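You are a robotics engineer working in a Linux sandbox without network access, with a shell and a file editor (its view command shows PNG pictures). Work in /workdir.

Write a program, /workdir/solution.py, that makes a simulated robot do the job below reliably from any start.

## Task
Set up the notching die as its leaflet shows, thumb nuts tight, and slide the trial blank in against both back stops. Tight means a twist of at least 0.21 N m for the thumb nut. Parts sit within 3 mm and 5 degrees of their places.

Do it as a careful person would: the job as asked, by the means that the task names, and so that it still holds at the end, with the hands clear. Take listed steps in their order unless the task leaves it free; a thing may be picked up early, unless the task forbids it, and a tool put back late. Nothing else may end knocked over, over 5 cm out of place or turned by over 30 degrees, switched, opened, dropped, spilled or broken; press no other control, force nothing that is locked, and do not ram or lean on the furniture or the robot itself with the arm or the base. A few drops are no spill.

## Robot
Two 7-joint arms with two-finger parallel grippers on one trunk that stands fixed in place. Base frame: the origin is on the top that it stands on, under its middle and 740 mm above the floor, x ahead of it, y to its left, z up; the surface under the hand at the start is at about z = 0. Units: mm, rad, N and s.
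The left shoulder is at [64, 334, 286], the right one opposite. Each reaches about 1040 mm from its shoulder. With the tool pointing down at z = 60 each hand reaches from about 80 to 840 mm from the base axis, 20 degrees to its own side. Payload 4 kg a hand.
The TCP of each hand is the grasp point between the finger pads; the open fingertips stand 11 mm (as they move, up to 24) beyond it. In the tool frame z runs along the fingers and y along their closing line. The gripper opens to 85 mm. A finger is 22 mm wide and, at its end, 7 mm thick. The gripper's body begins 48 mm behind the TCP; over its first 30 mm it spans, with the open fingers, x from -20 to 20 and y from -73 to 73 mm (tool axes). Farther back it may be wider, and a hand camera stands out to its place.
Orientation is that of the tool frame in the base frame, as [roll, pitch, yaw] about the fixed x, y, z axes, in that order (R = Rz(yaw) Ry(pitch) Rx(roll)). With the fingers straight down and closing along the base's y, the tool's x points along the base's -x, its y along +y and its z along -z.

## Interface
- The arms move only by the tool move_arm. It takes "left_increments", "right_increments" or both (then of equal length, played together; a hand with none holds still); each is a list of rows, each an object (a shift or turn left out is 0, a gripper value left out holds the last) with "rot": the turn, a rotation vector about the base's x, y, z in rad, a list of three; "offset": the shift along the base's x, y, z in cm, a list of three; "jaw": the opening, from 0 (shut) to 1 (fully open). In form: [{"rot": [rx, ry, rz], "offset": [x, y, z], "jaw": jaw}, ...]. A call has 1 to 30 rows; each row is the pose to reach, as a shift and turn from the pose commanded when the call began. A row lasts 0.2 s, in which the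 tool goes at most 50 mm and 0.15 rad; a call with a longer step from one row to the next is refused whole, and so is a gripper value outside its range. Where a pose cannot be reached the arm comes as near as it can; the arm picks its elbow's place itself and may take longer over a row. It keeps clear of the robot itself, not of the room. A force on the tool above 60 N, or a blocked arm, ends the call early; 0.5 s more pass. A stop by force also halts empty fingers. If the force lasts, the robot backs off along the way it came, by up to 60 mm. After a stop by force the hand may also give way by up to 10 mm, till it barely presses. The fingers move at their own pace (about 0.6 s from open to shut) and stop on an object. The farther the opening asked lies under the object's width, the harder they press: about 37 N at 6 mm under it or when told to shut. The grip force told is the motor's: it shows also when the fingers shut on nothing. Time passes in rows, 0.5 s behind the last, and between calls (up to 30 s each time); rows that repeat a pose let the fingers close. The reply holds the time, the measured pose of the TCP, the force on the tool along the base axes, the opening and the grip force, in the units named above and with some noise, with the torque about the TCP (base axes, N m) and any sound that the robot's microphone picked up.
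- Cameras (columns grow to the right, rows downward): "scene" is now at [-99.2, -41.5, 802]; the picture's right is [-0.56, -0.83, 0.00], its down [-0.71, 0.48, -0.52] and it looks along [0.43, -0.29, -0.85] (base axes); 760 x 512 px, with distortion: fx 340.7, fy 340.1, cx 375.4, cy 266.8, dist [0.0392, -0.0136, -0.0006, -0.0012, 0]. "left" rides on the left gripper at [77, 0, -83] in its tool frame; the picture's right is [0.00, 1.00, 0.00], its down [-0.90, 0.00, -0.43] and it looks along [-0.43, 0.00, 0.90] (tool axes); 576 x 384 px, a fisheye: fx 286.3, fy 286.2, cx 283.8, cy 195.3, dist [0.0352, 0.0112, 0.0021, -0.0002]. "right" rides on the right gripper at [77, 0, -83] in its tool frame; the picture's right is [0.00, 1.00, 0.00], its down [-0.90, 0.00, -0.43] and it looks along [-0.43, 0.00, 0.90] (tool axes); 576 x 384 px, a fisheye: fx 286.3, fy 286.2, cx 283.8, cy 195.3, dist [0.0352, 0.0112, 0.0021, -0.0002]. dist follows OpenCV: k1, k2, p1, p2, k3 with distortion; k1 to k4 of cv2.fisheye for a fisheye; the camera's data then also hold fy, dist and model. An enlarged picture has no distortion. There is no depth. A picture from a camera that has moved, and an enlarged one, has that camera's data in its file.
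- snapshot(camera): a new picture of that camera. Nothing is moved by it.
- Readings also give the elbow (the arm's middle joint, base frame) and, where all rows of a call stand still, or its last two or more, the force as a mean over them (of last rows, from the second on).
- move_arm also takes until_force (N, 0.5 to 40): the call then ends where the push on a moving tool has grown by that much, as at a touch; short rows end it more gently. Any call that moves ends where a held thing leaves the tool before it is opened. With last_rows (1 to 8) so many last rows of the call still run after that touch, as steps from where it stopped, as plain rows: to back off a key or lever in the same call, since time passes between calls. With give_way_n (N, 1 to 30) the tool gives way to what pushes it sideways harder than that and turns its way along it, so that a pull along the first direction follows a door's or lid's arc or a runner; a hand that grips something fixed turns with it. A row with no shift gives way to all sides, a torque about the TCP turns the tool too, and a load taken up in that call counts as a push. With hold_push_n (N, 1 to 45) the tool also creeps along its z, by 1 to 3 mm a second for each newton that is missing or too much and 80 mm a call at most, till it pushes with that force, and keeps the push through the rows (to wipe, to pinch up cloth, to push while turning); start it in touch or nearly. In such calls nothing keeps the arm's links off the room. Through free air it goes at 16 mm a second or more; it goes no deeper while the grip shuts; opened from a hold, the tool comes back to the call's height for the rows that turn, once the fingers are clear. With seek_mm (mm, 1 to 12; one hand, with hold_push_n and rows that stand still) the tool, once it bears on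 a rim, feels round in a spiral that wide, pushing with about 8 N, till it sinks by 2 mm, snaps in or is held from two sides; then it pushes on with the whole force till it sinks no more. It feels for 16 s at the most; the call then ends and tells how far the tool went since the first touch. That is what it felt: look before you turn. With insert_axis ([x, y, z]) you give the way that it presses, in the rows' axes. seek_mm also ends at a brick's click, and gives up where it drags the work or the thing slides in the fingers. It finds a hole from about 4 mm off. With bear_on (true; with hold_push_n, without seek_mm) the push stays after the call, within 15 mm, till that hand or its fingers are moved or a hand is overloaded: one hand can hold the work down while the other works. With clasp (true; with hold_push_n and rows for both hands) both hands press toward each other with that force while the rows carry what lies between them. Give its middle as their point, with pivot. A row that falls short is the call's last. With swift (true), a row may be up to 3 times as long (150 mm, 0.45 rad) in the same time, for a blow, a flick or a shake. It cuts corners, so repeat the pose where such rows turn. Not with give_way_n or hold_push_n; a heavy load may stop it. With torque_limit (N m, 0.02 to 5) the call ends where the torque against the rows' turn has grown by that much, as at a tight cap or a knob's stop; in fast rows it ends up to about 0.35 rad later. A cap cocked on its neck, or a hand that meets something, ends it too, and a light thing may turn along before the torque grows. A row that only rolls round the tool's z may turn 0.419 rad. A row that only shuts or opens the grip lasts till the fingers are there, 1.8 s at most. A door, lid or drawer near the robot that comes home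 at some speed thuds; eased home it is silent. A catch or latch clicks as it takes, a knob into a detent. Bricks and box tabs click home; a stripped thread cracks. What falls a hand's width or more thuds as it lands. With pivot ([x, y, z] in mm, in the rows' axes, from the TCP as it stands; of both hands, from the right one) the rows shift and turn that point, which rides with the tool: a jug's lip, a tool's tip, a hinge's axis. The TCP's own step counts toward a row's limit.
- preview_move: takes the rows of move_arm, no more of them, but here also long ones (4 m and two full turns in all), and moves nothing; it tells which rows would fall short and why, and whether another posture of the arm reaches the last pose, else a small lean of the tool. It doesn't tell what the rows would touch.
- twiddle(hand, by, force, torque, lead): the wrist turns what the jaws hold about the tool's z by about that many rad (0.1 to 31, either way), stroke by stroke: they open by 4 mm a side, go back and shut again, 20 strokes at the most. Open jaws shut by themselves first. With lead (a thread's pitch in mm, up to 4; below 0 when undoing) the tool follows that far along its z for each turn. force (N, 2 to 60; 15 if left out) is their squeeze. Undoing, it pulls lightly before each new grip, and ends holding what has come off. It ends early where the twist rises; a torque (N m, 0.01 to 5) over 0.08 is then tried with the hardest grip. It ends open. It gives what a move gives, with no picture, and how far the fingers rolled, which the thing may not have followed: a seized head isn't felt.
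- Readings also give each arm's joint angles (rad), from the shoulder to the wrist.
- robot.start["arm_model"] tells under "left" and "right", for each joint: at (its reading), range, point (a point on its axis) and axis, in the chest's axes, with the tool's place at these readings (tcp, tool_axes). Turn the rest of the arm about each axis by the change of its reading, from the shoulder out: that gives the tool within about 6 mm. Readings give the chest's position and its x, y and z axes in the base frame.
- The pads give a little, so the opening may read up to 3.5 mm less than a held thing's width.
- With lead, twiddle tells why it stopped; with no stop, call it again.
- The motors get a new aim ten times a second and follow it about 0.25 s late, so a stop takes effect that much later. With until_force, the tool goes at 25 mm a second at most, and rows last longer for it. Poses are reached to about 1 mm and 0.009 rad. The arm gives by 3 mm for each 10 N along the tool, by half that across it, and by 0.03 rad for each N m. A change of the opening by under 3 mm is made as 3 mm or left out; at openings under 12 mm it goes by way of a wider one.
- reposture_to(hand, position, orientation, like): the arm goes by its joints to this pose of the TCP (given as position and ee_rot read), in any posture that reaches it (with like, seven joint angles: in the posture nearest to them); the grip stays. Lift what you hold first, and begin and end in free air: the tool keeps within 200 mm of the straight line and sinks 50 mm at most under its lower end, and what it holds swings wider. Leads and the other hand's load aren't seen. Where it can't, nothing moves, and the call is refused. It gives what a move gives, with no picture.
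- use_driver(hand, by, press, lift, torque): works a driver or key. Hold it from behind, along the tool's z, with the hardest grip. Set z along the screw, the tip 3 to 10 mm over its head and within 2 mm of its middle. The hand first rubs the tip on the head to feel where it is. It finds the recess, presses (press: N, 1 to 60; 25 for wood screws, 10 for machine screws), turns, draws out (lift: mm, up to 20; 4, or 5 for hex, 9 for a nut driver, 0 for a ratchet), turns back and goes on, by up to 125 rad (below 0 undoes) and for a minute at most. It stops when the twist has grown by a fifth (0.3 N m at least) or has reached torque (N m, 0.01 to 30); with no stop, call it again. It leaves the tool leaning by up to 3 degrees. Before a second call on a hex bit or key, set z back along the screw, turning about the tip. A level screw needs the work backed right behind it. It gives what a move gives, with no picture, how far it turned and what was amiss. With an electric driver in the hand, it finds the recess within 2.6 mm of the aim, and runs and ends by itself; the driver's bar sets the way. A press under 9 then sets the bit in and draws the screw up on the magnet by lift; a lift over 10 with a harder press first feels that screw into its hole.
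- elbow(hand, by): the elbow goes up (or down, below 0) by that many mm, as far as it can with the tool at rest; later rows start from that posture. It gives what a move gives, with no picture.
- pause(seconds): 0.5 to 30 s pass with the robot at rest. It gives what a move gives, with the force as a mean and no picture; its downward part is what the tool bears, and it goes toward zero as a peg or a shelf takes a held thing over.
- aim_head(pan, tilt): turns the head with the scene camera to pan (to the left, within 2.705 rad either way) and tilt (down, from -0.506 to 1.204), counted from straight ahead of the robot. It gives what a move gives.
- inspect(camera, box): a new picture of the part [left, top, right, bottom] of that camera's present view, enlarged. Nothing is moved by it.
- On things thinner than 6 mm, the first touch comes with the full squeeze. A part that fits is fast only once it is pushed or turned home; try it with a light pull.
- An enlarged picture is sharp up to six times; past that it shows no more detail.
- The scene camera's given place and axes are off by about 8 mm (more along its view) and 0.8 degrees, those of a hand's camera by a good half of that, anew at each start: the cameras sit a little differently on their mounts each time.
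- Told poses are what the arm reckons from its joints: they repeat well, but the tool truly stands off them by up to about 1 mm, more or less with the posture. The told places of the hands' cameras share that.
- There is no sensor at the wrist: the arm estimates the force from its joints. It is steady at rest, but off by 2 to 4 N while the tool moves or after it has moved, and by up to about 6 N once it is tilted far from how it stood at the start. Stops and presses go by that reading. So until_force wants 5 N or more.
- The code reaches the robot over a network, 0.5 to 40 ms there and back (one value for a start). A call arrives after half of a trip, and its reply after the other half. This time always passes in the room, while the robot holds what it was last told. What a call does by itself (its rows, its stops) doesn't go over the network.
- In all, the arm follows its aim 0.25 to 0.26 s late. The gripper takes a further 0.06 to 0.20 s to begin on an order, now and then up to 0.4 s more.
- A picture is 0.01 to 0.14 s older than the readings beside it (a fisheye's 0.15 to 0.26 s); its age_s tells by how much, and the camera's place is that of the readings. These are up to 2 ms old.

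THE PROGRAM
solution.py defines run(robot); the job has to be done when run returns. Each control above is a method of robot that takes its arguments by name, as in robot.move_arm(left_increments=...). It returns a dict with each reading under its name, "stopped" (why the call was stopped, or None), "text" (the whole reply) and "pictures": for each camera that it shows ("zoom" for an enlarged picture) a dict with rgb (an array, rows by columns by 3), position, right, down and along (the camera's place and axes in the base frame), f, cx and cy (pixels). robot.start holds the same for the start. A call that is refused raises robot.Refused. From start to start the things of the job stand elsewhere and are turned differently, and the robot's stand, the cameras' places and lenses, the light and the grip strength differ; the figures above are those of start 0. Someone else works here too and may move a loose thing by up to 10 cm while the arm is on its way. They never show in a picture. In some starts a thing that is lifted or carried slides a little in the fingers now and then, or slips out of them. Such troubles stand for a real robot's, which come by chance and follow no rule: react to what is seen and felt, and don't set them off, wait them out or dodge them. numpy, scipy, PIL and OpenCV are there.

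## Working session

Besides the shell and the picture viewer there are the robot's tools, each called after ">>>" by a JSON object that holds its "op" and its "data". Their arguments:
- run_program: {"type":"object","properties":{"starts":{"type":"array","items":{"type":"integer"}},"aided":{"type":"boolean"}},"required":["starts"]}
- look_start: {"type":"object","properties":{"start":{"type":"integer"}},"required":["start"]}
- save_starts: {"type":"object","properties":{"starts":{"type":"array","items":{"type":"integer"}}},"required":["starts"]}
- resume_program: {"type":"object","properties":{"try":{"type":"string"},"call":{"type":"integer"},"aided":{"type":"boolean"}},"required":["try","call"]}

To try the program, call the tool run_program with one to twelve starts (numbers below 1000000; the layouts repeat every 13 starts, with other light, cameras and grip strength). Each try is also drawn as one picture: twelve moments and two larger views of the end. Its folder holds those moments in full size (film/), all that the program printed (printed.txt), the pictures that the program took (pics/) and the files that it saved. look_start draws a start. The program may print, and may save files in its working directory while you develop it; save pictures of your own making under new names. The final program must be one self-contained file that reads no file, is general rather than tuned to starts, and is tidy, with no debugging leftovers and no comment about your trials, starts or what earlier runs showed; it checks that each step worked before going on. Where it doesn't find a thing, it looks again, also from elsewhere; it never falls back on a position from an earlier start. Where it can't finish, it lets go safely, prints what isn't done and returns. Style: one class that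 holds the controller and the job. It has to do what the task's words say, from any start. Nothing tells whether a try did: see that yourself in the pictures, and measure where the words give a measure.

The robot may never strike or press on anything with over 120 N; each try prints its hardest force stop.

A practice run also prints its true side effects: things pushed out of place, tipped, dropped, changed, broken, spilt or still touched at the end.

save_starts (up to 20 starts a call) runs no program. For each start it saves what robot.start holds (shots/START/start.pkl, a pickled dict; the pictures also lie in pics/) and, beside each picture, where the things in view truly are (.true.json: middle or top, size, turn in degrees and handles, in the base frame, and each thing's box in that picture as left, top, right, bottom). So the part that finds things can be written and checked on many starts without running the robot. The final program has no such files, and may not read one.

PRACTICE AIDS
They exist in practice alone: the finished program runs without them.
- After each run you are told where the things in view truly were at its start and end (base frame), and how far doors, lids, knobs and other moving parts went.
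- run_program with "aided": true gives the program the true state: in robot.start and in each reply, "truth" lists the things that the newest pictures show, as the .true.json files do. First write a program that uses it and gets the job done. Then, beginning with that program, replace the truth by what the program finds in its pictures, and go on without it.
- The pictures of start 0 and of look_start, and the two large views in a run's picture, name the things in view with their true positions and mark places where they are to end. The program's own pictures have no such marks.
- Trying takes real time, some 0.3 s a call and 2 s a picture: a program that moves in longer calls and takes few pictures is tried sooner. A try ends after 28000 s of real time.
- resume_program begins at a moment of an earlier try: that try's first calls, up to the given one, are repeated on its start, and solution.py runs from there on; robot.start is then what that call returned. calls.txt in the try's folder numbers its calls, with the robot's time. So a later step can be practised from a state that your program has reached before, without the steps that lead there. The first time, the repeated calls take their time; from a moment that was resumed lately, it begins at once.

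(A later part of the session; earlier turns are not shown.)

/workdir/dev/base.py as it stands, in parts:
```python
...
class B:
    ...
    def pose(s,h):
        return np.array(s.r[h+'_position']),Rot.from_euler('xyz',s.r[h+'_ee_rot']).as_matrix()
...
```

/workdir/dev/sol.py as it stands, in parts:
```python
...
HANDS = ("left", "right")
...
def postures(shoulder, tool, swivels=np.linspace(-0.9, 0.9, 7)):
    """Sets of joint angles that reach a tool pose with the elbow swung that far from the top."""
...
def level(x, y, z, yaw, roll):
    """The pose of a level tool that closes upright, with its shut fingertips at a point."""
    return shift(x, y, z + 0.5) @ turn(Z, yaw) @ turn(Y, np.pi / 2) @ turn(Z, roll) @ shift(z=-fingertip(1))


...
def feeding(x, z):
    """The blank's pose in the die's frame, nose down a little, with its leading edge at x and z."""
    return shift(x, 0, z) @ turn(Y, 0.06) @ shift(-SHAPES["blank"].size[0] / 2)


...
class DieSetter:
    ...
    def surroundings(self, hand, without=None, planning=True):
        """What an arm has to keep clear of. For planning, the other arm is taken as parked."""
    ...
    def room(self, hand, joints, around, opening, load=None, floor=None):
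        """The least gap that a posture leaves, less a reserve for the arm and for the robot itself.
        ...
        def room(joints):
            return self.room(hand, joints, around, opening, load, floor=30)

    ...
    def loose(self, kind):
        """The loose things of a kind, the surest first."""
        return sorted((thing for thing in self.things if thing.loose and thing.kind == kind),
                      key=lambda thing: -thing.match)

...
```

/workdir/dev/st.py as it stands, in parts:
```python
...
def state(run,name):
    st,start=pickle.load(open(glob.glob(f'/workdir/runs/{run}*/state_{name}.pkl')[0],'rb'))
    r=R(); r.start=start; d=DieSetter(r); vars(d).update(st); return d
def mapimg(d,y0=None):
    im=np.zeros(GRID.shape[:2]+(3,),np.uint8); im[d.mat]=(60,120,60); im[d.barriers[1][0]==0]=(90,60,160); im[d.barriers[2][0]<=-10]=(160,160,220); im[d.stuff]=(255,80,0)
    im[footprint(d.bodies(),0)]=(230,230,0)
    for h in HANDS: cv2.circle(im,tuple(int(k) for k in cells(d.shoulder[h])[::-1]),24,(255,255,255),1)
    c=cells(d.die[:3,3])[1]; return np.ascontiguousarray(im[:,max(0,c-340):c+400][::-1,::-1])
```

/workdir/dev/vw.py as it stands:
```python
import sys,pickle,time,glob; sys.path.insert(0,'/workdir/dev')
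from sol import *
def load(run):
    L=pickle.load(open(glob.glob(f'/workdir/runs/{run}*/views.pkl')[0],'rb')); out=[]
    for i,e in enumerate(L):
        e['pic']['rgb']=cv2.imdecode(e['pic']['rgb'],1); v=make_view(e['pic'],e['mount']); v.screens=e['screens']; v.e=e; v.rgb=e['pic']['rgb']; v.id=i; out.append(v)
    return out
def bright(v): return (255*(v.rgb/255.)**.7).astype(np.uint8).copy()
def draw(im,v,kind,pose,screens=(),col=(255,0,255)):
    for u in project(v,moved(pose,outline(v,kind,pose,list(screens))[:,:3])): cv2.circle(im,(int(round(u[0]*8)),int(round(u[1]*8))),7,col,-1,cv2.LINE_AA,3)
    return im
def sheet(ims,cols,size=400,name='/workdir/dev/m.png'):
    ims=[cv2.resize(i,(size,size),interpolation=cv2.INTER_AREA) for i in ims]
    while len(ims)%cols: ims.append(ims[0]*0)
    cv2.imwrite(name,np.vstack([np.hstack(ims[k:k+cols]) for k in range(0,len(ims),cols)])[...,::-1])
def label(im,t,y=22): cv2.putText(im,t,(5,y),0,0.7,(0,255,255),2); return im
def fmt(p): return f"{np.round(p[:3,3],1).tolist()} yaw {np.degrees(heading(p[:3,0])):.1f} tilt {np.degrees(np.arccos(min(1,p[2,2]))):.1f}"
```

```bash
cd /workdir; cat dev/p4_blank.py; cat dev/dbg.py dev/x5.py dev/x6.py dev/build.py dev/tr.sh
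```

```text
    # ------------------------------------------------------------------ the blank

    def aloft(self, hand, tool):
        """A pose above that of a level tool, and farther out where the arm cannot fold that close."""
        reach = moved(tool, (0, 0, -WRIST)) + 60 * Z - self.shoulder[hand]
        stretch = max(0, np.sqrt(max(0, 285 ** 2 - reach[2] ** 2)) / np.hypot(*reach[:2]) - 1)
        return shift(*(stretch * reach[:2]), 60) @ tool

    def plan_ledge(self, hand, stand, flat, around, grip=None):
        """The way of a level tool to the blank's overhang: empty, or with the blank in a given grip."""
        for gap in (8, 22):
            tool, opening = pitched(stand, flat, gap)
            if opening is None:
                break
            outside = withdrawn(tool)
            stations = [(self.aloft(hand, outside), opening, None), (outside, opening, None), (tool, opening, None),
                        (self.aloft(hand, tool), 1, None if grip is None else cargo("blank", grip))]
            way = self.way(hand, stations if grip is None else stations[::-1], around)
            if way:
                way.cost += gap / 20
                return SimpleNamespace(**vars(way), hand=hand, flat=flat, tool=tool, outside=outside, opening=opening)
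        return None

    def plan_feed(self, hand, grip, around):
        """The way of a hand that leads the blank as far into the die as it can and draws back, or None."""
        load = cargo("blank", grip)
        for depth in (27, 15, 3):
            tools = [self.die @ feeding(x, z) @ grip for x, z in ((-85, 67.5), (-55, 67.5), (depth, 65))]
            leaving = [tools[-1], withdrawn(tools[-1]), self.aloft(hand, withdrawn(tools[-1]))]
            way = self.way(hand, [(self.aloft(hand, tools[0]), 1, load)] + [(tool, 1, None) for tool in tools]
                           + [(tool, LEAVE_OPENING, None) for tool in leaving], around)
            if way:
                start = np.r_[self.parked(hand)[:6], way.joints[6]]
                way.cost += (27 - depth) / 40 + 4 * (not self.route(hand, start, way.joints, around, 1, load, 1))
                return SimpleNamespace(**vars(way), tools=tools, depth=depth)
        return None

    def plan_blank(self, blank, stand):
        """How to pinch the blank, and how to lay it back on its stand if no grip also suits the die."""
        around = {hand: self.surroundings(hand, blank) for hand in HANDS}
        ledges = [self.plan_ledge(hand, stand, flat, around[hand]) for flat in ledge_tools(stand) for hand in HANDS]
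        ledges = [ledge for ledge in ledges if ledge]
        for ledge in ledges:
            ledge.grip = inverse(blank.pose) @ ledge.flat
            ledge.cost += (ledge.hand not in self.mount) + 3 * any(
                apart(ledge.flat, failed)[0] < 8 and apart(ledge.flat, failed)[1] < 0.1 for failed in blank.failed)
        pinches = [(ledge.cost + pinch_cost(ledge.grip), ledge) for ledge in ledges]
        pinches = sorted((pinch for pinch in pinches if pinch[0] < np.inf), key=lambda pinch: pinch[0])
        feeds = [(cost, ledge, self.plan_feed(ledge.hand, ledge.grip, around[ledge.hand])) for cost, ledge in pinches]
        direct = [(cost + feed.cost, ledge) for cost, ledge, feed in feeds if feed]
        if direct:
            return min(direct, key=lambda option: option[0])[1], None
        options = []
        for hand, y, yaw, roll in product(HANDS, range(-70, 71, 14), range(-3, 4), (np.pi / 2, -np.pi / 2)):
            grip = level(-34, y, 0, yaw * np.pi / 12, roll)
            feed = pinch_cost(grip) < np.inf and self.plan_feed(hand, grip, around[hand])
            for ledge in (ledge for ledge in ledges if feed and ledge.hand == hand):
                pose = ledge.flat @ inverse(grip)
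                margin = (SHAPES["stand"].size[:2] / 2 - abs((inverse(stand) @ pose)[:2, 3])).min()
                if pose[2, 2] > 0 and margin > 15:
                    options.append((ledge.cost + feed.cost + pinch_cost(grip) + 20 / margin, pose))
        for _, pose in sorted(options, key=lambda option: option[0]):
            for _, ledge in pinches:
                flat = pose @ ledge.grip
                back = off_stand(stand, flat) > 5 and self.plan_ledge(ledge.hand, stand, flat, around[ledge.hand], ledge.grip)
                if back:
                    return ledge, back
        raise RuntimeError("no hand can pinch the blank so that it goes into the die")

    def see_blank(self):
        """Measures the blank from two sides; returns it and its stand."""
        blank, views = self.find("blank")[0], []
        for _ in range(2):
            views.append(self.look_from_afar(list(self.mount), blank.pose[:3, 3], 320, 260, [v.eye for v in views]))
            self.take_in(views[-1])
        pose, share = align(views, "blank", blank.pose, (3, 3, 0.7, 0, 0, 0.03), self.bodies(blank))
        if share < 0.6 or not self.knows(blank):
            self.forget(blank)
            raise RuntimeError("the blank is not where it was")
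        blank.pose = pose
        if self.stand is None:
            self.stand = SimpleNamespace(kind="stand", pose=shift(z=-(pose @ STAND)[2, 3]) @ pose @ STAND, loose=False)
            self.things.append(self.stand)
        return blank

    def pinch(self, blank, ledge):
        """Takes the blank by its faces where it overhangs the stand."""
        hand, views = ledge.hand, []
        self.travel(hand, ledge.joints, ledge.opening)
        for near in (False, True):
            if near:
                self.move(hand, ledge.outside, step=12, rest=2)
            views.append(self.look(hand, blank.pose[:3, 3], 200))
        pose, share = align(views, "blank", blank.pose, (3, 3, 2, 0, 0, 0.02), self.bodies(blank))
        blank.failed.append(ledge.flat)
        if share < 0.5 or apart(pose, blank.pose)[0] > 9:
            raise RuntimeError("the blank lies otherwise than it was seen")
        if self.follow(hand, [ledge.tool], step=5, rest=1, until_force=8):
            self.move(hand, ledge.outside, step=8)
            raise RuntimeError("the fingers met something under the blank")
        self.load = SimpleNamespace(thing=blank, hand=hand, width=1, grip=ledge.grip)
        self.set_jaws(hand, 0)
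        self.move(hand, shift(z=15) @ ledge.tool, self.aloft(hand, ledge.tool), step=8, rest=2)
        self.mat |= footprint(placed(SHAPES["blank"].bodies, blank.pose), 0) & ~self.stuff
        if not self.holding():
            raise RuntimeError("the blank was not gripped")

    def lay_back(self, ledge):
        """Lays the held blank on its stand."""
        hand, blank = ledge.hand, self.load.thing
        self.travel(hand, ledge.joints)
        self.move(hand, shift(z=15) @ ledge.tool, step=10)
        self.follow(hand, [ledge.tool], step=3, rest=1, until_force=8)
        blank.pose, blank.doubt, self.load = ledge.flat @ inverse(self.load.grip), np.inf, None
        for opening in np.linspace(0, ledge.opening, 5)[1:]:
            self.set_jaws(hand, opening)
        self.move(hand, ledge.outside, step=8, rest=2)
        self.move(hand, self.aloft(hand, ledge.outside), step=12)

    def feed(self):
        """Leads the held blank more than half way in under the strippers and lets go of it."""
        load, hand = self.load, self.load.hand
        way = self.plan_feed(hand, load.grip, self.surroundings(hand))
        if way is None:
            raise RuntimeError("the blank cannot be led into the die as it is held")
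        self.travel(hand, way.joints)
        first, *_, last = way.tools
        self.move(hand, first, step=10, rest=2)
        if self.follow(hand, way.tools[1:], step=4.5, rest=1, until_force=10) or not self.holding():
            self.move(hand, first, self.aloft(hand, first), step=8)
            raise RuntimeError("the blank does not go in under the strippers")
        self.load, self.blank, load.thing.loose = None, load.thing, False
        self.blank.pose = self.die @ HOME @ shift(way.depth - SHAPES["blank"].size[0] / 2)
        self.set_jaws(hand, LEAVE_OPENING)
        self.move(hand, withdrawn(last), step=8, rest=2)
        self.move(hand, self.aloft(hand, withdrawn(last)), step=12)

    def start_blank(self):
        """Gets the blank from its stand into the mouth of the die, if need be by way of a second grip."""
        blank = self.see_blank()
        ledge, back = self.plan_blank(blank, self.stand.pose)
        self.pinch(blank, ledge)
        if back:
            self.lay_back(back)
            return False
        self.feed()
        return True

    def push_blank(self):
        """Pushes the blank on with the shut fingers; tells whether a picture shows it at both stops."""
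        blank, options, along = self.blank, [], self.die[:3, 0]
        start = (inverse(self.die) @ blank.pose)[0, 3] - 14
        for (cost, tool), hand in product(pushings(), self.mount):
            tools = [self.die @ shift(x, 0, z) @ tool for x, z in ((-10, 110), (0, 0), (start, 0), (start, 60))]
            way = self.way(hand, [(tool, 0, None) for tool in tools], self.surroundings(hand, blank))
            options += [(cost + way.cost + (hand != self.active), hand, way.joints, tools)] if way else []
        if not options:
            raise RuntimeError("no hand can get behind the blank")
        _, hand, joints, (above, home, behind, hover) = min(options, key=lambda option: option[0])
        self.travel(hand, joints, 0)
        if self.blank_offset(hand)[0] < start + 6:
            return False
        self.move(hand, hover, shift(z=25) @ behind, step=25)
        if self.follow(hand, [behind], step=5, until_force=7):
            raise RuntimeError("the fingers met something behind the blank")
        if not self.follow(hand, [shift(*-4 * along) @ home], step=3, rest=1, until_force=12):
            self.follow(hand, [shift(*4 * along) @ home], step=0.5, rest=1, until_force=7)
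        self.follow(hand, [shift(*-10 * along) @ self.tool(hand)], step=3)
        self.move(hand, above, step=15, rest=2)
        offset = self.blank_offset(hand)
        return offset[0] > -1.2 and abs(offset[2]) < 2.5 and abs(offset[5]) < 0.012

    def blank_offset(self, hand):
        """How far the blank in the die is from home, along and about the die's axes."""
        view = self.look(hand, moved(self.die, (-30, 0, PLATE_TOP)), 190)
        die, fits = self.see_die(view), []
        for x in (0, -20, -40, -60):
            fits.append(align([view], "blank", die @ shift(x) @ HOME, (6, 0.3, 0.5, 0, 0, 0.005), self.bodies(self.blank)))
        pose, share = max(fits, key=lambda fit: fit[1])
        if share < 0.5:
            raise RuntimeError("the blank is not seen in the die")
        self.blank.pose = self.die @ inverse(die) @ pose
        return difference(HOME, inverse(die) @ pose)

    # ------------------------------------------------------------------ the job

    def fit_one(self, kind, seats):
        """Tries to put a part on one of the empty seats, which then leaves the list."""
        things = self.find(kind)[:len(seats)]
        plans = [plan for plan in (self.plan_pick(thing, seats) for thing in things) if plan]
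        if not plans:
            self.bring_out(things[0])
            return False
        plan = min(plans, key=lambda plan: plan.cost)
        if not self.pick(plan):
            return False
        seats.pop(self.put(seats))
        return True

    def recover(self):
        """After a mishap: gets the hand up into free air and rid of what it holds."""
        hand, load = self.active, self.load
        if load and not self.holding():
            load.thing.pose, self.load = self.tool(hand) @ inverse(load.grip), None
            self.forget(load.thing)
        if hand and self.tool(hand)[2, 3] < 150:
            self.follow(hand, [self.aloft(hand, self.tool(hand))], step=8, until_force=20)
        if self.load and load.thing.kind == "blank":
            flat = load.thing.pose @ load.grip
            back = self.plan_ledge(hand, self.stand.pose, flat, self.surroundings(hand), load.grip)
            if back is None:
                raise RuntimeError("the blank cannot be laid back")
            self.lay_back(back)
        elif self.load:
            self.set_aside(self.free_spots(load.thing))

    def persist(self, step, *arguments):
        """Repeats a step until it tells that it is done."""
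        for _ in range(TRIES):
            try:
                if self.load:
                    self.recover()
                if step(*arguments):
                    return
            except RuntimeError as mishap:
                print(f"Trying again, since {mishap}.")
                with suppress(RuntimeError):
                    self.recover()
        raise RuntimeError("it did not work in many tries")

    def give_up(self):
        """Lowers what a hand holds until it rests on something, and lets go."""
        if self.load:
            hand = self.load.hand
            self.follow(hand, [shift(z=10 - self.tool(hand)[2, 3]) @ self.tool(hand)], step=5, until_force=8)
            self.let_go(80)

    def work(self):
        try:
            self.persist(self.find_die)
            self.survey(self.die[:2, 3] + PLACES, 460)
            for kind, seats in STEPS.items():
                seats = [self.die @ seat for seat in seats]
                while seats:
                    self.persist(self.fit_one, kind, seats)
                self.undone.pop(0)
            for nut in [thing for thing in self.things if thing.kind == "nut" and not thing.loose]:
                self.persist(self.tighten, nut)
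            self.undone.pop(0)
            self.persist(self.start_blank)
            self.persist(self.push_blank)
            print("The die is set up and the blank is in.")
        except RuntimeError as reason:
            print(f"Stopped, since {reason}. Not done: {', '.join(self.undone)}.")
            with suppress(RuntimeError):
                self.give_up()
        with suppress(RuntimeError):
            for hand in HANDS:
                self.park(hand)


def run(robot):
    DieSetter(robot).work()
import pickle, time, traceback
LOG=[]
class Tap:
    def __init__(s,robot): s._r=robot; s.start=robot.start; s.Refused=robot.Refused; s.n=0
    def __getattr__(s,name):
        def call(**kw):
            s.n+=1
            try: r=getattr(s._r,name)(**kw)
            except s.Refused as e:
                trace('REFUSED',name,e); raise
            h=kw.get('hand') or ('left' if 'left_increments' in kw else 'right')
            if name in('move_arm','reposture_to','twiddle'):
                trace(f"#{s.n} t={r['clock']} {name} {h[0]} n={len(kw.get(h+'_increments',[]))} p={r[h+'_position']} F={r[h+'_contact_force']} o={r[h+'_opening']} q={np.round(r[h+'_joint angles'],2).tolist()}",r['stopped'] or '',r.get('sound',''),r.get('heard',''))
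            else: trace(f"#{s.n} {name}")
            return r
        return call
TR=open('trace.txt','w')
def trace(*a): print(*a,file=TR,flush=True)
def say(*a): print(*a); trace(*a)
def fmt(p): return f"{np.round(p[:3,3],1).tolist()} yaw {np.degrees(heading(p[:3,0])):.1f} tilt {np.degrees(np.arccos(min(1,p[2,2]))):.1f}"
_pic=DieSetter.picture
def picture(self,camera,box):
    v=_pic(self,camera,box); v.id=len(LOG); z=dict(self.readings['pictures']['zoom']); z['rgb']=cv2.imencode('.png',z['rgb'],[cv2.IMWRITE_PNG_COMPRESSION,1])[1]
    LOG.append(dict(pic=z,camera=camera,mount=self.mount.get(camera,np.eye(4)),screens=v.screens,tool=self.tool(camera) if camera in HANDS else None,die=self.die,call=self.robot.n,truth=self.readings.get('truth'),
        things=[(t.kind,t.pose.copy()) for t in self.things],load=self.load and (self.load.thing.kind,self.load.grip.copy())))
    trace('  view',v.id,camera,'eye',v.eye[:3,3].round())
    return v
DieSetter.picture=picture
_align=align
def align(views,kind,pose,spread,screens=(),frame=None):
    p,s=_align(views,kind,pose,spread,screens,frame)
    for v in views: LOG[v.id].setdefault('fits',[]).append(dict(kind=kind,start=pose,pose=p,share=s,spread=spread,frame=frame,views=[w.id for w in views],screens=list(screens)))
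    return p,s
def finish(): pickle.dump(LOG,open('views.pkl','wb'))
import os
def wrap_method(name,show):
    f=getattr(DieSetter,name)
    def g(self,*a,**k):
        trace('>>',name,*[x.kind+' '+fmt(x.pose) if hasattr(x,'kind') else (x.thing.kind+' '+fmt(x.thing.pose)+f' {x.hand} cost {x.cost:.2f} tilt {np.degrees(np.arccos(-(x.thing.pose@x.grip)[2,2].clip(-1,1))):.0f}' if hasattr(x,'thing') else x if isinstance(x,str) else '' ) for x in a])
        try: r=f(self,*a,**k)
        except RuntimeError as e: trace('<< FAIL',name,e); raise
        if show: trace('<<',name,show(self,a,r))
        return r
    setattr(DieSetter,name,g)
def gf(p): return f"tip {np.round(moved(p,(0,0,24.3))).tolist()} dir {np.degrees(heading(p[:3,2])):.0f} roll {p[2,1]:.0f}"
for n,sh in dict(pick=lambda s,a,r:r,put=None,drag=None,bring_out=None,set_aside=None,recover=None,pinch=None,lay_back=None,feed=None,push_blank=lambda s,a,r:r,
    calibrate=lambda s,a,r:r and (fmt(s.die),np.round(s.last_fit.x[:6]*[1,1,1,1e3,1e3,1e3],1).tolist()),
    check_seat=lambda s,a,r:fmt(inverse(s.die)@a[0].pose),tighten=lambda s,a,r:fmt(inverse(s.die)@a[0].pose),
    find=lambda s,a,r:[(np.round(t.pose[:3,3]).tolist(),round(float(t.match),2)) for t in r],
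    blank_offset=lambda s,a,r:np.round(r,3).tolist(),see_blank=lambda s,a,r:fmt(r.pose),
    plan_blank=lambda s,a,r:(r[0].hand,gf(r[0].grip),round(float(r[0].cost),2),r[1] and gf(r[1].flat))).items(): wrap_method(n,sh)
def save_state(d,name):
    pickle.dump(({k:v for k,v in vars(d).items() if k not in('robot','readings')},d.robot.start),open(name+'.pkl','wb')); trace('STATE',name,'after call',d.robot.n)
def load_state(robot,path):
    st,start=pickle.load(open(path,'rb')); t=Tap(robot); now=dict(robot.start); t.start=start; d=DieSetter(t); vars(d).update(st); d.readings.update(now); return d
_persist=DieSetter.persist
def persist(self,step,*a):
    name=getattr(step,'__name__','')
    if name=='start_blank' or (name=='fit_one' and len(a[1])==len(STEPS[a[0]])): save_state(self,'state_'+(a[0] if a else 'blank'))
    return _persist(self,step,*a)
DieSetter.persist=persist
def run(robot):
    d=DieSetter(Tap(robot))
    try: d.work()
    except Exception: say(traceback.format_exc())
    finish()
DieSetter.tighten=lambda self,nut: True
def run(robot):
    d=load_state(robot,'/workdir/runs/014_start8/state_gauge.pkl')
    try:
        d.undone=d.undone
        for kind in ('gauge','stripper','nut'):
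            seats=[d.die@s for s in STEPS[kind]]
            while seats: d.persist(d.fit_one,kind,seats)
        d.persist(d.start_blank); d.persist(d.push_blank)
    except Exception: say(traceback.format_exc())
    finish()
"""python3 dev/build.py [extra.py ...]  -> solution.py (final parts + extras)"""
import sys,glob
parts=sorted(glob.glob('/workdir/dev/p[0-9]*.py'))
src=''.join(open(p).read() for p in parts)
open('/workdir/dev/sol.py','w').write(src)
for e in sys.argv[1:]: src+='\n\n'+open('/workdir/dev/'+e).read()
open('/workdir/solution.py','w').write(src)
print(len(src.splitlines()),'lines')
#!/bin/bash
# tr.sh run pattern lines : compact trace after a pattern
grep -m1 -A${3:-60} -- "$2" /workdir/runs/$1*/trace.txt | sed -e 's/ q=\[[^]]*\]//' -e 's/reposture_to/rp/; s/move_arm/mv/; s/; the commanded pose is now the measured one//' | grep -v "inspect$" | cut -c1-${4:-150}
```

```bash
cd /workdir; ls runs | tail -12; ls shots | tr '\n' ' '; cat dev/t21.py dev/t22.py dev/st.py; ls runs/016_start133; nproc; free -g | head -2
```

```text
012_start8
013_start8
014_start1
014_start11
014_start8
015_start8
016_start130
016_start132
016_start133
016_start134
016_start135
016_start137
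0 1 10 11 12 13 14 15 16 17 18 19 2 20 21 22 23 24 25 26 27 28 29 3 30 31 32 4 5 6 7 8 9 from st import *
def g(p): return f"tip {np.round(moved(p,(0,0,24.3))[:2]).tolist()} dir {np.degrees(heading(p[:3,2])):.0f} roll {p[2,1]:.0f}"
for r in sys.argv[1:]:
    d=state(r,'blank'); d.refused={h:[] for h in HANDS}; blank=d.loose('blank')[0]; stand=shift(z=-blank.pose[2,3])@blank.pose@shift(15)
    d.things.append(SimpleNamespace(kind='stand',pose=stand,loose=False))
    for k in range(2):
        t=time.time()
        try: a,b=d.plan_blank(blank,stand)
        except RuntimeError as e: print(r,e); break
        print(r,a.hand,'grip',g(a.grip),'cost',round(a.cost,2),'z',round(a.tool[2,3]),'| back',b and (fmt(inverse(stand)@b.flat@inverse(a.grip)),round(float(b.cost),2)),round(time.time()-t),'s',flush=True)
        if not b: w=d.plan_feed(a.hand,a.grip,d.surroundings(a.hand,blank)); print('    feed',w.depth,round(w.cost,2)); break
        blank.pose=b.flat@inverse(a.grip)@shift(3,-2)@turn(Z,0.02)
from st import *
def g(p): return f"{np.round(moved(p,(0,0,24.3))[:2]).astype(int).tolist()}@{np.degrees(heading(p[:3,2])):.0f}r{p[2,1]:.0f}"
d=state('016_start133','blank'); d.refused={h:[] for h in HANDS}; blank=d.loose('blank')[0]; stand=shift(z=-blank.pose[2,3])@blank.pose@shift(15)
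d.things.append(SimpleNamespace(kind='stand',pose=stand,loose=False)); print(fmt(blank.pose),fmt(d.die))
for hand in HANDS:
    ar=d.surroundings(hand,blank); L=[d.plan_ledge(hand,stand,f,ar) for f in ledge_tools(stand)]; L=[l for l in L if l]
    print(hand,len(L),[(g(inverse(blank.pose)@l.flat),round(float(pinch_cost(inverse(blank.pose)@l.flat)),1),round(float(l.cost),1)) for l in L])
from vw import *
class R: pass
def state(run,name):
    st,start=pickle.load(open(glob.glob(f'/workdir/runs/{run}*/state_{name}.pkl')[0],'rb'))
    r=R(); r.start=start; d=DieSetter(r); vars(d).update(st); return d
def mapimg(d,y0=None):
    im=np.zeros(GRID.shape[:2]+(3,),np.uint8); im[d.mat]=(60,120,60); im[d.barriers[1][0]==0]=(90,60,160); im[d.barriers[2][0]<=-10]=(160,160,220); im[d.stuff]=(255,80,0)
    im[footprint(d.bodies(),0)]=(230,230,0)
    for h in HANDS: cv2.circle(im,tuple(int(k) for k in cells(d.shoulder[h])[::-1]),24,(255,255,255),1)
    c=cells(d.die[:3,3])[1]; return np.ascontiguousarray(im[:,max(0,c-340):c+400][::-1,::-1])
calls.txt
film
film.png
pics
printed.txt
solution.py
state_blank.pkl
state_gauge.pkl
state_insert.pkl
state_nut.pkl
state_stop.pkl
state_stripper.pkl
trace.txt
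views.pkl
2
               total        used        free      shared  buff/cache   available
Mem:               3           0           3           0           0           3
```

>>> {"op": "look_start", "data": {"start": 3}}

```text
clock: 0.0
left_position: [542.1, -39.6, 290.4]
left_ee_rot: [-3.141, 0.0, -3.14]
left_contact_force: [0.0, 0.0, 0.0]
left_moment: [0.0, 0.0, 0.0]
left_opening: 85.2
left_grasp_force: 0.0
left_joint angles: [0.585, 0.78, -0.192, 0.756, 0.134, 1.613, 2.424]
left_elbow: [309.1, 172.2, 586.2]
right_position: [61.8, -676.3, 340.6]
right_ee_rot: [-3.141, 0.0, 3.142]
right_contact_force: [0.0, 0.0, 0.0]
right_moment: [0.0, 0.0, 0.0]
right_opening: 85.2
right_grasp_force: 0.1
right_joint angles: [-1.429, 0.084, 0.154, 1.663, -0.012, 1.395, -1.557]
right_elbow: [59.9, -366.8, 705.0]
chest position: [-0.0, 0.0, 285.8]
chest axes: [[1.0, 0.0, 0.0], [0.0, 1.0, 0.0], [0.0, 0.0, 1.0]]
head pan, tilt: [-0.763, 1.014]
pictures: runs/017_start3/pics/000_scene.png, runs/017_start3/pics/000_right.png, runs/017_start3/pics/000_left.png
```

View /workdir/runs/017_start3/pics/000_scene.png

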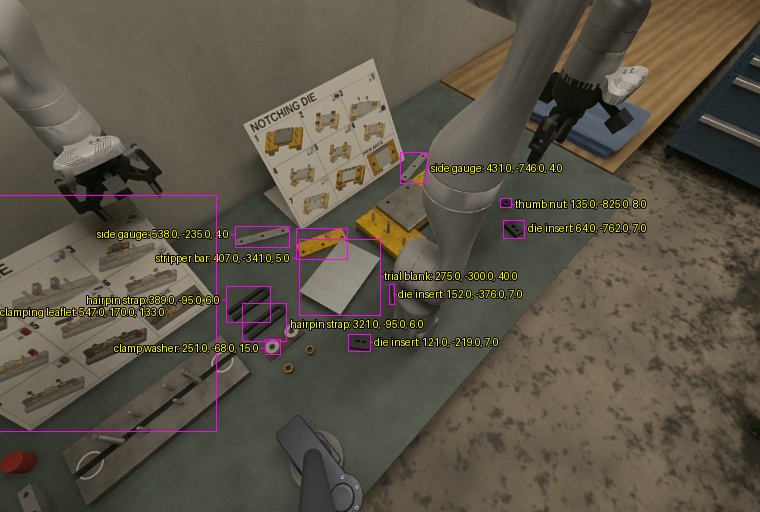

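View /workdir/runs/016_start133/film.png

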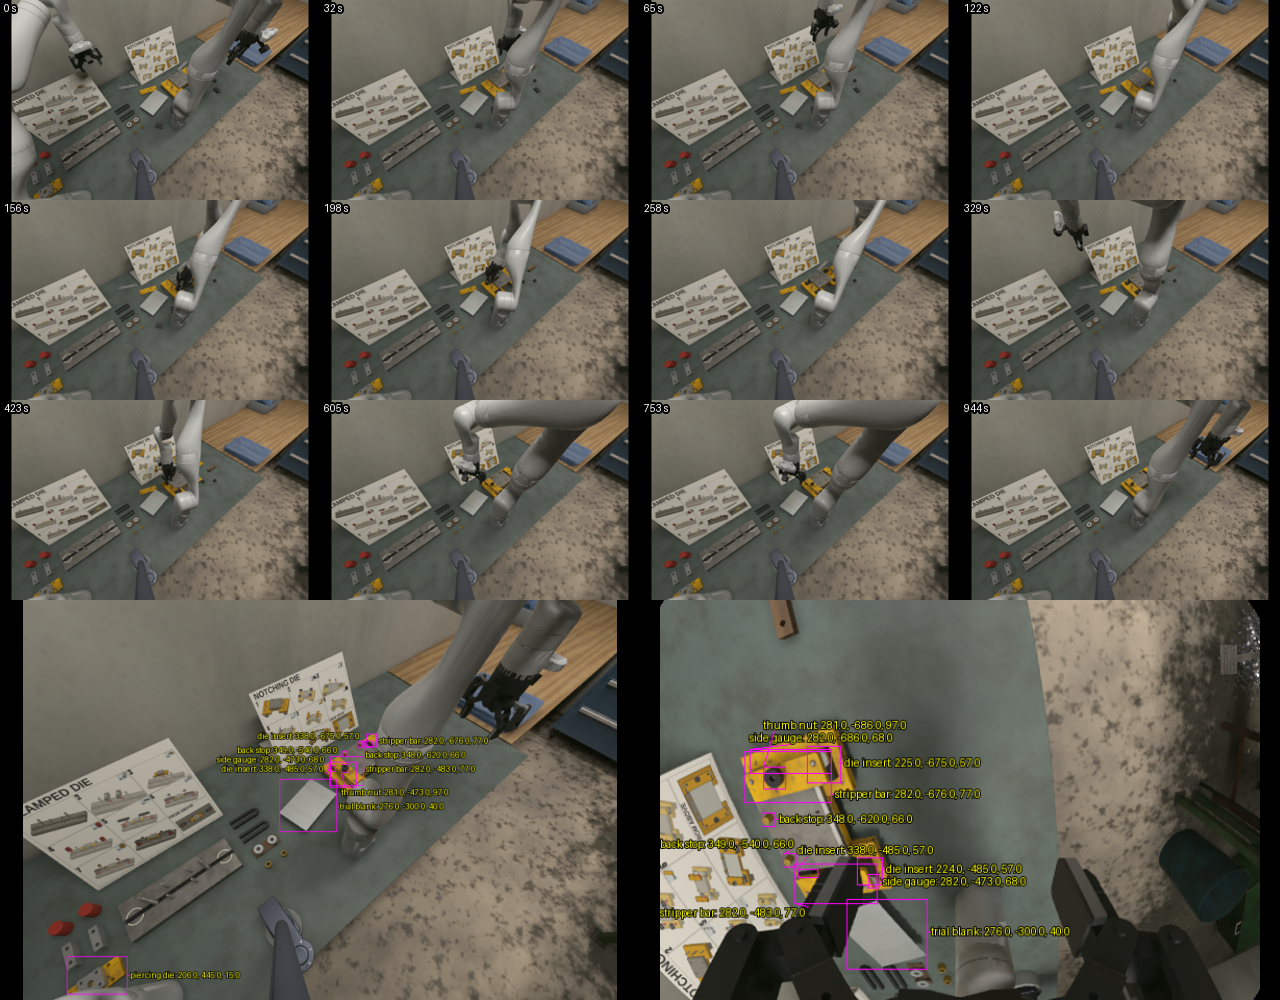

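```bash
cd /workdir/dev; cat > t23.py <<'E'
import json,glob
for s in range(13):
    seen={}
    for st in (s,s+13,s+26):
        for f in glob.glob(f'/workdir/shots/{st}/**/*.true.json',recursive=True):
            j=json.load(open(f)); j=j if isinstance(j,list) else j.get('things',j)
            for t in j:
                if 'blank' in t['name'] or 'notching die' in t['name'] or 'stand' in t['name'] or 'block' in t['name']: seen[t['name']]={k:v for k,v in t.items() if k not in('name','box')}
    print(s,seen)
E
python3 t23.py | cut -c1-330; python3 t22.py; cat t13.py | head -30
```

```text
0 {'trial blank': {'centre': [322.0, -246.0, 40.0], 'size': [185.0, 120.0, 1.0], 'yaw': -115.0, 'tilt': 0, 'foot_top_z': [40.0, 41.0]}}
1 {'trial blank': {'centre': [253.0, 426.0, 40.0], 'size': [185.0, 120.0, 1.0], 'yaw': -98.0, 'tilt': 0, 'foot_top_z': [40.0, 41.0]}, 'blank stand': {'centre': [268.0, 424.0, 20.0], 'size': [140.0, 80.0, 40.0], 'yaw': -98.0, 'tilt': 0, 'foot_top_z': [0.0, 40.0]}}
2 {'trial blank': {'centre': [284.0, 467.0, 40.0], 'size': [185.0, 120.0, 1.0], 'yaw': -60.0, 'tilt': 0, 'foot_top_z': [40.0, 41.0]}, 'blank stand': {'centre': [297.0, 474.0, 20.0], 'size': [140.0, 80.0, 40.0], 'yaw': -60.0, 'tilt': 0, 'foot_top_z': [0.0, 40.0]}}
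3 {'trial blank': {'centre': [276.0, -300.0, 40.0], 'size': [185.0, 120.0, 1.0], 'yaw': -75.0, 'tilt': 0, 'foot_top_z': [40.0, 41.0]}}
4 {'trial blank': {'centre': [289.0, 446.0, 40.0], 'size': [185.0, 120.0, 1.0], 'yaw': -101.0, 'tilt': 0, 'foot_top_z': [40.0, 41.0]}, 'blank stand': {'centre': [303.0, 443.0, 20.0], 'size': [140.0, 80.0, 40.0], 'yaw': -101.0, 'tilt': 0, 'foot_top_z': [0.0, 40.0]}}
5 {'trial blank': {'centre': [340.0, -252.0, 40.0], 'size': [185.0, 120.0, 1.0], 'yaw': -95.0, 'tilt': 0, 'foot_top_z': [40.0, 41.0]}}
6 {'trial blank': {'centre': [335.0, 462.0, 40.0], 'size': [185.0, 120.0, 1.0], 'yaw': -88.0, 'tilt': 0, 'foot_top_z': [40.0, 41.0]}, 'blank stand': {'centre': [350.0, 463.0, 20.0], 'size': [140.0, 80.0, 40.0], 'yaw': -88.0, 'tilt': 0, 'foot_top_z': [0.0, 40.0]}}
7 {'trial blank': {'centre': [250.0, -241.0, 40.0], 'size': [185.0, 120.0, 1.0], 'yaw': -64.0, 'tilt': 0, 'foot_top_z': [40.0, 41.0]}}
8 {'trial blank': {'centre': [394.0, 456.0, 40.0], 'size': [185.0, 120.0, 1.0], 'yaw': -73.0, 'tilt': 0, 'foot_top_z': [40.0, 41.0]}, 'blank stand': {'centre': [408.0, 460.0, 20.0], 'size': [140.0, 80.0, 40.0], 'yaw': -73.0, 'tilt': 0, 'foot_top_z': [0.0, 40.0]}}
9 {'trial blank': {'centre': [327.0, 454.0, 40.0], 'size': [185.0, 120.0, 1.0], 'yaw': -100.0, 'tilt': 0, 'foot_top_z': [40.0, 41.0]}, 'blank stand': {'centre': [342.0, 452.0, 20.0], 'size': [140.0, 80.0, 40.0], 'yaw': -100.0, 'tilt': 0, 'foot_top_z': [0.0, 40.0]}}
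10 {'trial blank': {'centre': [415.0, 406.0, 40.0], 'size': [185.0, 120.0, 1.0], 'yaw': -90.0, 'tilt': 0, 'foot_top_z': [40.0, 41.0]}, 'blank stand': {'centre': [430.0, 406.0, 20.0], 'size': [140.0, 80.0, 40.0], 'yaw': -90.0, 'tilt': 0, 'foot_top_z': [0.0, 40.0]}}
11 {'trial blank': {'centre': [223.0, -192.0, 40.0], 'size': [185.0, 120.0, 1.0], 'yaw': -126.0, 'tilt': 0, 'foot_top_z': [40.0, 41.0]}}
12 {'trial blank': {'centre': [202.0, 452.0, 40.0], 'size': [185.0, 120.0, 1.0], 'yaw': -77.0, 'tilt': 0, 'foot_top_z': [40.0, 41.0]}, 'blank stand': {'centre': [217.0, 456.0, 20.0], 'size': [140.0, 80.0, 40.0], 'yaw': -77.0, 'tilt': 0, 'foot_top_z': [0.0, 40.0]}}
[277.0, -300.0, 40.0] yaw 15.0 tilt 0.0 [282.2, -578.9, 0.0] yaw -0.0 tilt 0.0
left 5 [('[-41, -43]@-60r1', inf, 3.2), ('[-36, 62]@-30r1', 0.9, 1.9), ('[-31, 75]@-30r1', 1.0, 1.3), ('[-29, 79]@-22r1', 1.0, 2.0), ('[-11, 87]@-22r1', 1.5, 1.3)]
right 12 [('[-39, 14]@-45r1', 0.6, 2.7), ('[-38, 40]@-38r1', 0.8, 2.0), ('[-38, 58]@-38r1', 0.9, 1.2), ('[-33, 72]@-38r1', 1.0, 2.4), ('[-24, 83]@-38r-1', 1.6, 2.7), ('[-36, 62]@-30r1', 0.9, 1.8), ('[-31, 75]@-30r1', 1.0, 1.3), ('[-21, 86]@-30r1', 1.7, 1.3), ('[7, 86]@-30r1', 1.6, 1.6), ('[7, 86]@-30r-1', 1.6, 2.3), ('[-29, 79]@-22r1', 1.0, 2.0), ('[-11, 87]@-22r1', 1.5, 1.4)]
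from t11 import *
def f(p): return f"{np.round(p[:3,3]).tolist()} {np.degrees(heading(p[:3,0])):.0f}"
def g(p): return f"tip {np.round(moved(p,(0,0,24.3))[:2]).tolist()} dir {np.degrees(heading(p[:3,2])):.0f} roll {p[2,1]:.0f}"
for n in (map(int,sys.argv[1:]) if sys.argv[1:] else BL):
    d=setup(n); blank,stand=d.things[:2]; d.mount={'left' if DIE[n][1]>0 else 'right':np.eye(4)}
    for k in range(2):
        t=time.time()
        try: a,b=d.plan_blank(blank,stand.pose)
        except RuntimeError as e: print(n,e); break
        print(n,a.hand,'grip',g(a.grip),'cost',round(a.cost,2),np.round(a.joints,1),'| back',b and (f(inverse(stand.pose)@b.flat@inverse(a.grip)),round(float(b.cost),2)),round(time.time()-t),'s',flush=True)
        if not b: break
        blank.pose=b.flat@inverse(a.grip)@shift(2,-2)@turn(Z,0.02)
```

```bash
cd /workdir/dev; cat t11.py; python3 build.py >/dev/null; (python3 t13.py 0 1 2 3 4 5 6 > a.txt 2>&1 &  python3 t13.py 7 8 9 10 11 12 > b.txt 2>&1; wait); cat a.txt b.txt
```

```text
import sys,pickle,time; sys.path.insert(0,'/workdir/dev')
from sol import *
BL={0:(322,-246,-115),1:(253,426,-98),2:(284,467,-60),3:(275,-300,-75),4:(289,446,-101),5:(341,-251,-95),7:(250,-241,-64),8:(394,456,-73),9:(327,454,-100),11:(223,-192,-126),12:(202,452,-77)}
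DIE={n:(331,170) for n in (1,2,4,6,8,9,10,12)}; DIE.update({0:(331,-529),5:(331,-529),7:(331,-529),3:(281,-580),11:(331,-429)})
class R: pass
def setup(n):
    r=R(); r.start=pickle.load(open(f'/workdir/shots/{n}/start.pkl','rb')); d=DieSetter(r)
    d.die=shift(*DIE[n]); x,y,a=BL[n]; B=shift(x,y,40)@turn(Z,np.radians(a+90))
    d.mat[:]=(GRID[...,0]>-90)&(GRID[...,0]<d.die[0,3]+410)&~((GRID[...,0]>d.die[0,3]+200)&(abs(GRID[...,1]-d.die[1,3])<210))
    T=lambda k,p,l: SimpleNamespace(kind=k,pose=p,loose=l,doubt=1,match=1,failed=[])
    d.things=[T('blank',B,True),T('stand',B@shift(15,0,-40),False)]+[T(k,d.die@s,False) for k in STEPS for s in STEPS[k]]
    d.map_obstacles(); return d
def pinches():
    out=[]
    pad=np.array(list(product((-10,0,10),[0],fingertip(1)-np.arange(1,38,3))))
    for deg,y,roll in product(range(-120,121,15),range(-70,71,20),(1,-1)):
        a=np.radians(deg)
        g=shift(-31-11*abs(np.sin(a)),y,0.5)@turn(Z,a)@turn(Y,np.pi/2)@turn(Z,roll*np.pi/2)@shift(z=-fingertip(1))
        share=(abs(moved(g,pad)[:,:2])<(60,92.5)).all(1).mean()
        pts=cargo('blank',g)
        gap=min((pts@b.planes[:,:3].T+b.planes[:,3]).max(1).min() for b in gripper(44).bodies)
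        if share>0.55 and gap>6: out.append((deg,y,roll,g))
    return out
def raised(B,stand,g,pitch):
    d=(B@g)[:3,2]; top=moved(stand,[(x,y,40) for x,y in rectangle(-40,40,-70,70)]); c=top[(top@d).argmax()]
    return shift(*c)@turn(np.cross(Z,d),pitch)@shift(*-c)@B
def feed(d,x,z): return d.die@shift(x,0,z)@turn(Y,0.06)@shift(-60)
if __name__=='__main__':
  P=pinches(); print(len(P))
  for n in BL:
    d=setup(n); blank,stand=d.things[:2]; res={}
    for hand in HANDS:
        ar=d.surroundings(hand,blank); A={};Bd={}
        for deg,y,roll,g in P:
            for pitch in np.radians(np.arange(5,20,1)):
                tool=raised(blank.pose,stand.pose,g,pitch)@g
                if moved(tool,gripper(48).points)[:,2].min()>7: break
            back=shift(*(-45*(blank.pose@g)[:3,2]))@tool
            w=d.way(hand,[(shift(z=70)@back,48,None),(back,48,None),(shift(z=70)@tool,1,cargo('blank',g)),(tool,48,None)],ar)
            if w: A[deg,y,roll]=w.cost
            t=feed(d,3,65)@g
            w=d.way(hand,[(shift(z=70)@feed(d,-100,68)@g,1,cargo('blank',g)),(feed(d,-100,68)@g,1,None),(feed(d,-50,67)@g,1,None),(t@shift(z=-45),14,None),(t,14,None)],ar)
            if w: Bd[deg,y,roll]=w.cost
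        both=sorted((round(A[k]+Bd[k],2),k) for k in A if k in Bd)
        print(n,hand,'stand',len(A),sorted({k[0] for k in A}),'die',len(Bd),sorted({k[0] for k in Bd}),'both',len(both),[(float(c),k) for c,k in both[:3]])
0 left grip tip [-39.0, 14.0] dir -45 roll 1 cost 2.08 [-0.6  1.2 -0.6  2.4  0.2 -1.6 -0.9] | back ('[8.0, 40.0, 40.0] -60', 1.66) 40 s
0 right grip tip [-42.0, 22.0] dir 21 roll -1 cost 0.99 [ 1.3  1.1  0.   1.6 -0.8  1.7 -1.9] | back None 22 s
1 left grip tip [-31.0, 0.0] dir -0 roll 1 cost 1.64 [ 2.5  1.1  0.   2.4 -0.6  1.1  1.8] | back None 26 s
2 left grip tip [-36.0, 30.0] dir -30 roll 1 cost 1.06 [ 2.5  1.1  0.   2.4 -0.7  1.1  1.8] | back ('[3.0, 42.0, 40.0] -75', 1.41) 52 s
2 left grip tip [-36.0, 17.0] dir -1 roll -1 cost 0.86 [ 1.7  1.1  0.   1.7 -0.7  1.7 -1.8] | back None 33 s
3 right grip tip [-31.0, 75.0] dir -30 roll 1 cost 1.3 [ 2.4  1.1  0.   2.4 -0.6  1.1  1.7] | back ('[-6.0, 44.0, 40.0] -83', 1.27) 43 s
3 right grip tip [-36.0, 3.0] dir -1 roll 1 cost 0.79 [ 1.5  1.1  0.   1.8 -0.5  1.7  1.4] | back None 29 s
4 left grip tip [-31.0, 14.0] dir -0 roll -1 cost 1.44 [ 2.3  1.1  0.   2.4 -0.8  1.1 -1.3] | back None 30 s
5 left grip tip [-42.0, 27.0] dir -68 roll 1 cost 1.98 [-0.7  1.1 -0.3  2.4  0.3 -1.7 -1.2] | back ('[8.0, 40.0, 40.0] -60', 1.59) 41 s
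5 right grip tip [-41.0, 18.0] dir -1 roll 1 cost 0.96 [ 1.3  1.2  0.   1.5 -0.7  1.8  1.3] | back None 20 s
Traceback (most recent call last):
  File "/workdir/dev/t13.py", line 5, in <module>
    d=setup(n); blank,stand=d.things[:2]; d.mount={'left' if DIE[n][1]>0 else 'right':np.eye(4)}
  File "/workdir/dev/t11.py", line 8, in setup
    d.die=shift(*DIE[n]); x,y,a=BL[n]; B=shift(x,y,40)@turn(Z,np.radians(a+90))
                                ~~^^^
KeyError: 6
7 right grip tip [-34.0, -66.0] dir 23 roll -1 cost 1.7 [-1.8  1.1  0.   2.4  0.5  1.1 -1.7] | back None 21 s
8 left grip tip [-34.0, 66.0] dir -22 roll 1 cost 1.85 [ 2.   1.1  0.   2.4 -1.1  1.2  1.9] | back ('[12.0, 43.0, 40.0] -68', 1.32) 50 s
8 left grip tip [-36.0, 17.0] dir -1 roll -1 cost 1.03 [ 1.4  1.1  0.   1.6 -0.9  1.7 -1.9] | back None 23 s
9 left grip tip [-31.0, 14.0] dir -0 roll -1 cost 1.49 [ 2.1  1.1  0.   2.4 -0.9  1.1 -1.3] | back None 28 s
Traceback (most recent call last):
  File "/workdir/dev/t13.py", line 5, in <module>
    d=setup(n); blank,stand=d.things[:2]; d.mount={'left' if DIE[n][1]>0 else 'right':np.eye(4)}
  File "/workdir/dev/t11.py", line 8, in setup
    d.die=shift(*DIE[n]); x,y,a=BL[n]; B=shift(x,y,40)@turn(Z,np.radians(a+90))
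                                ~~^^^
KeyError: 10
```

```bash
cd /workdir/dev; cat > t24.py <<'E'
from st import *
d=state('016_start133','blank'); d.refused={h:[] for h in HANDS}
print([(t.kind,np.round(t.pose[:3,3]).tolist(),round(float(t.match),2)) for t in d.things if t.loose])
im=mapimg(d); cv2.imwrite('m.png',cv2.resize(im[120:,:,::-1],None,fx=1.3,fy=1.3,interpolation=cv2.INTER_NEAREST))
blank=d.loose('blank')[0]; ar=d.surroundings('right',blank)
for y,a in ((79,-22.5),(75,-30),(62,-30),(58,-37.5)):
    grip=level(-31,y,0,np.radians(a),np.pi/2)
    print(y,a)
    for x,z in ((-85,67.5),(-55,67.5),(-25,66),(-10,65),(3,65)):
        tool=d.die@feeding(x,z)@grip
        P=postures(d.shoulder['right'],tool,np.linspace(-1.2,1.2,13))
        print('  ',x,len(P),[(np.round(q,1).tolist(),round(float(d.room('right',q,ar,1)))) for q in P[:1]],max([round(float(d.room('right',q,ar,1))) for q in P],default=None))
E
python3 t24.py
```

```text
[('blank', [277.0, -300.0, 40.0], 1.0), ('stop', [191.0, -125.0, 0.0], 0.65)]
79 -22.5
   -85 44 [([2.7, 1.6, 0.6, 2.3, -0.0, 0.9, 2.2], -20)] -20
   -55 40 [([2.8, 1.6, 0.6, 2.3, -0.1, 0.7, 2.2], -32)] -32
   -25 40 [([2.8, 1.7, 0.5, 2.4, -0.1, 0.6, 2.2], -33)] -33
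   -10 40 [([2.8, 1.7, 0.5, 2.4, -0.1, 0.5, 2.1], -31)] -31
   3 0 [] None
75 -30
   -85 38 [([2.7, 1.5, 0.5, 2.3, 0.2, 0.8, 1.9], -32)] -32
   -55 38 [([2.7, 1.6, 0.4, 2.4, 0.1, 0.7, 1.9], -43)] -43
   -25 40 [([2.7, 1.6, 0.4, 2.5, 0.1, 0.5, 1.8], -44)] -44
   -10 0 [] None
   3 0 [] None
62 -30
   -85 40 [([2.7, 1.6, 0.6, 2.3, -0.0, 0.7, 2.1], -21)] -21
   -55 40 [([2.7, 1.6, 0.6, 2.4, -0.0, 0.6, 2.1], -30)] -30
   -25 40 [([2.7, 1.7, 0.5, 2.4, -0.1, 0.5, 2.1], -33)] -33
   -10 0 [] None
   3 0 [] None
58 -37.5
   -85 40 [([2.5, 1.6, 0.6, 2.4, -0.0, 0.7, 2.1], -34)] -34
   -55 40 [([2.6, 1.6, 0.4, 2.4, 0.2, 0.6, 1.8], -37)] -37
   -25 0 [] None
   -10 0 [] None
   3 0 [] None
```

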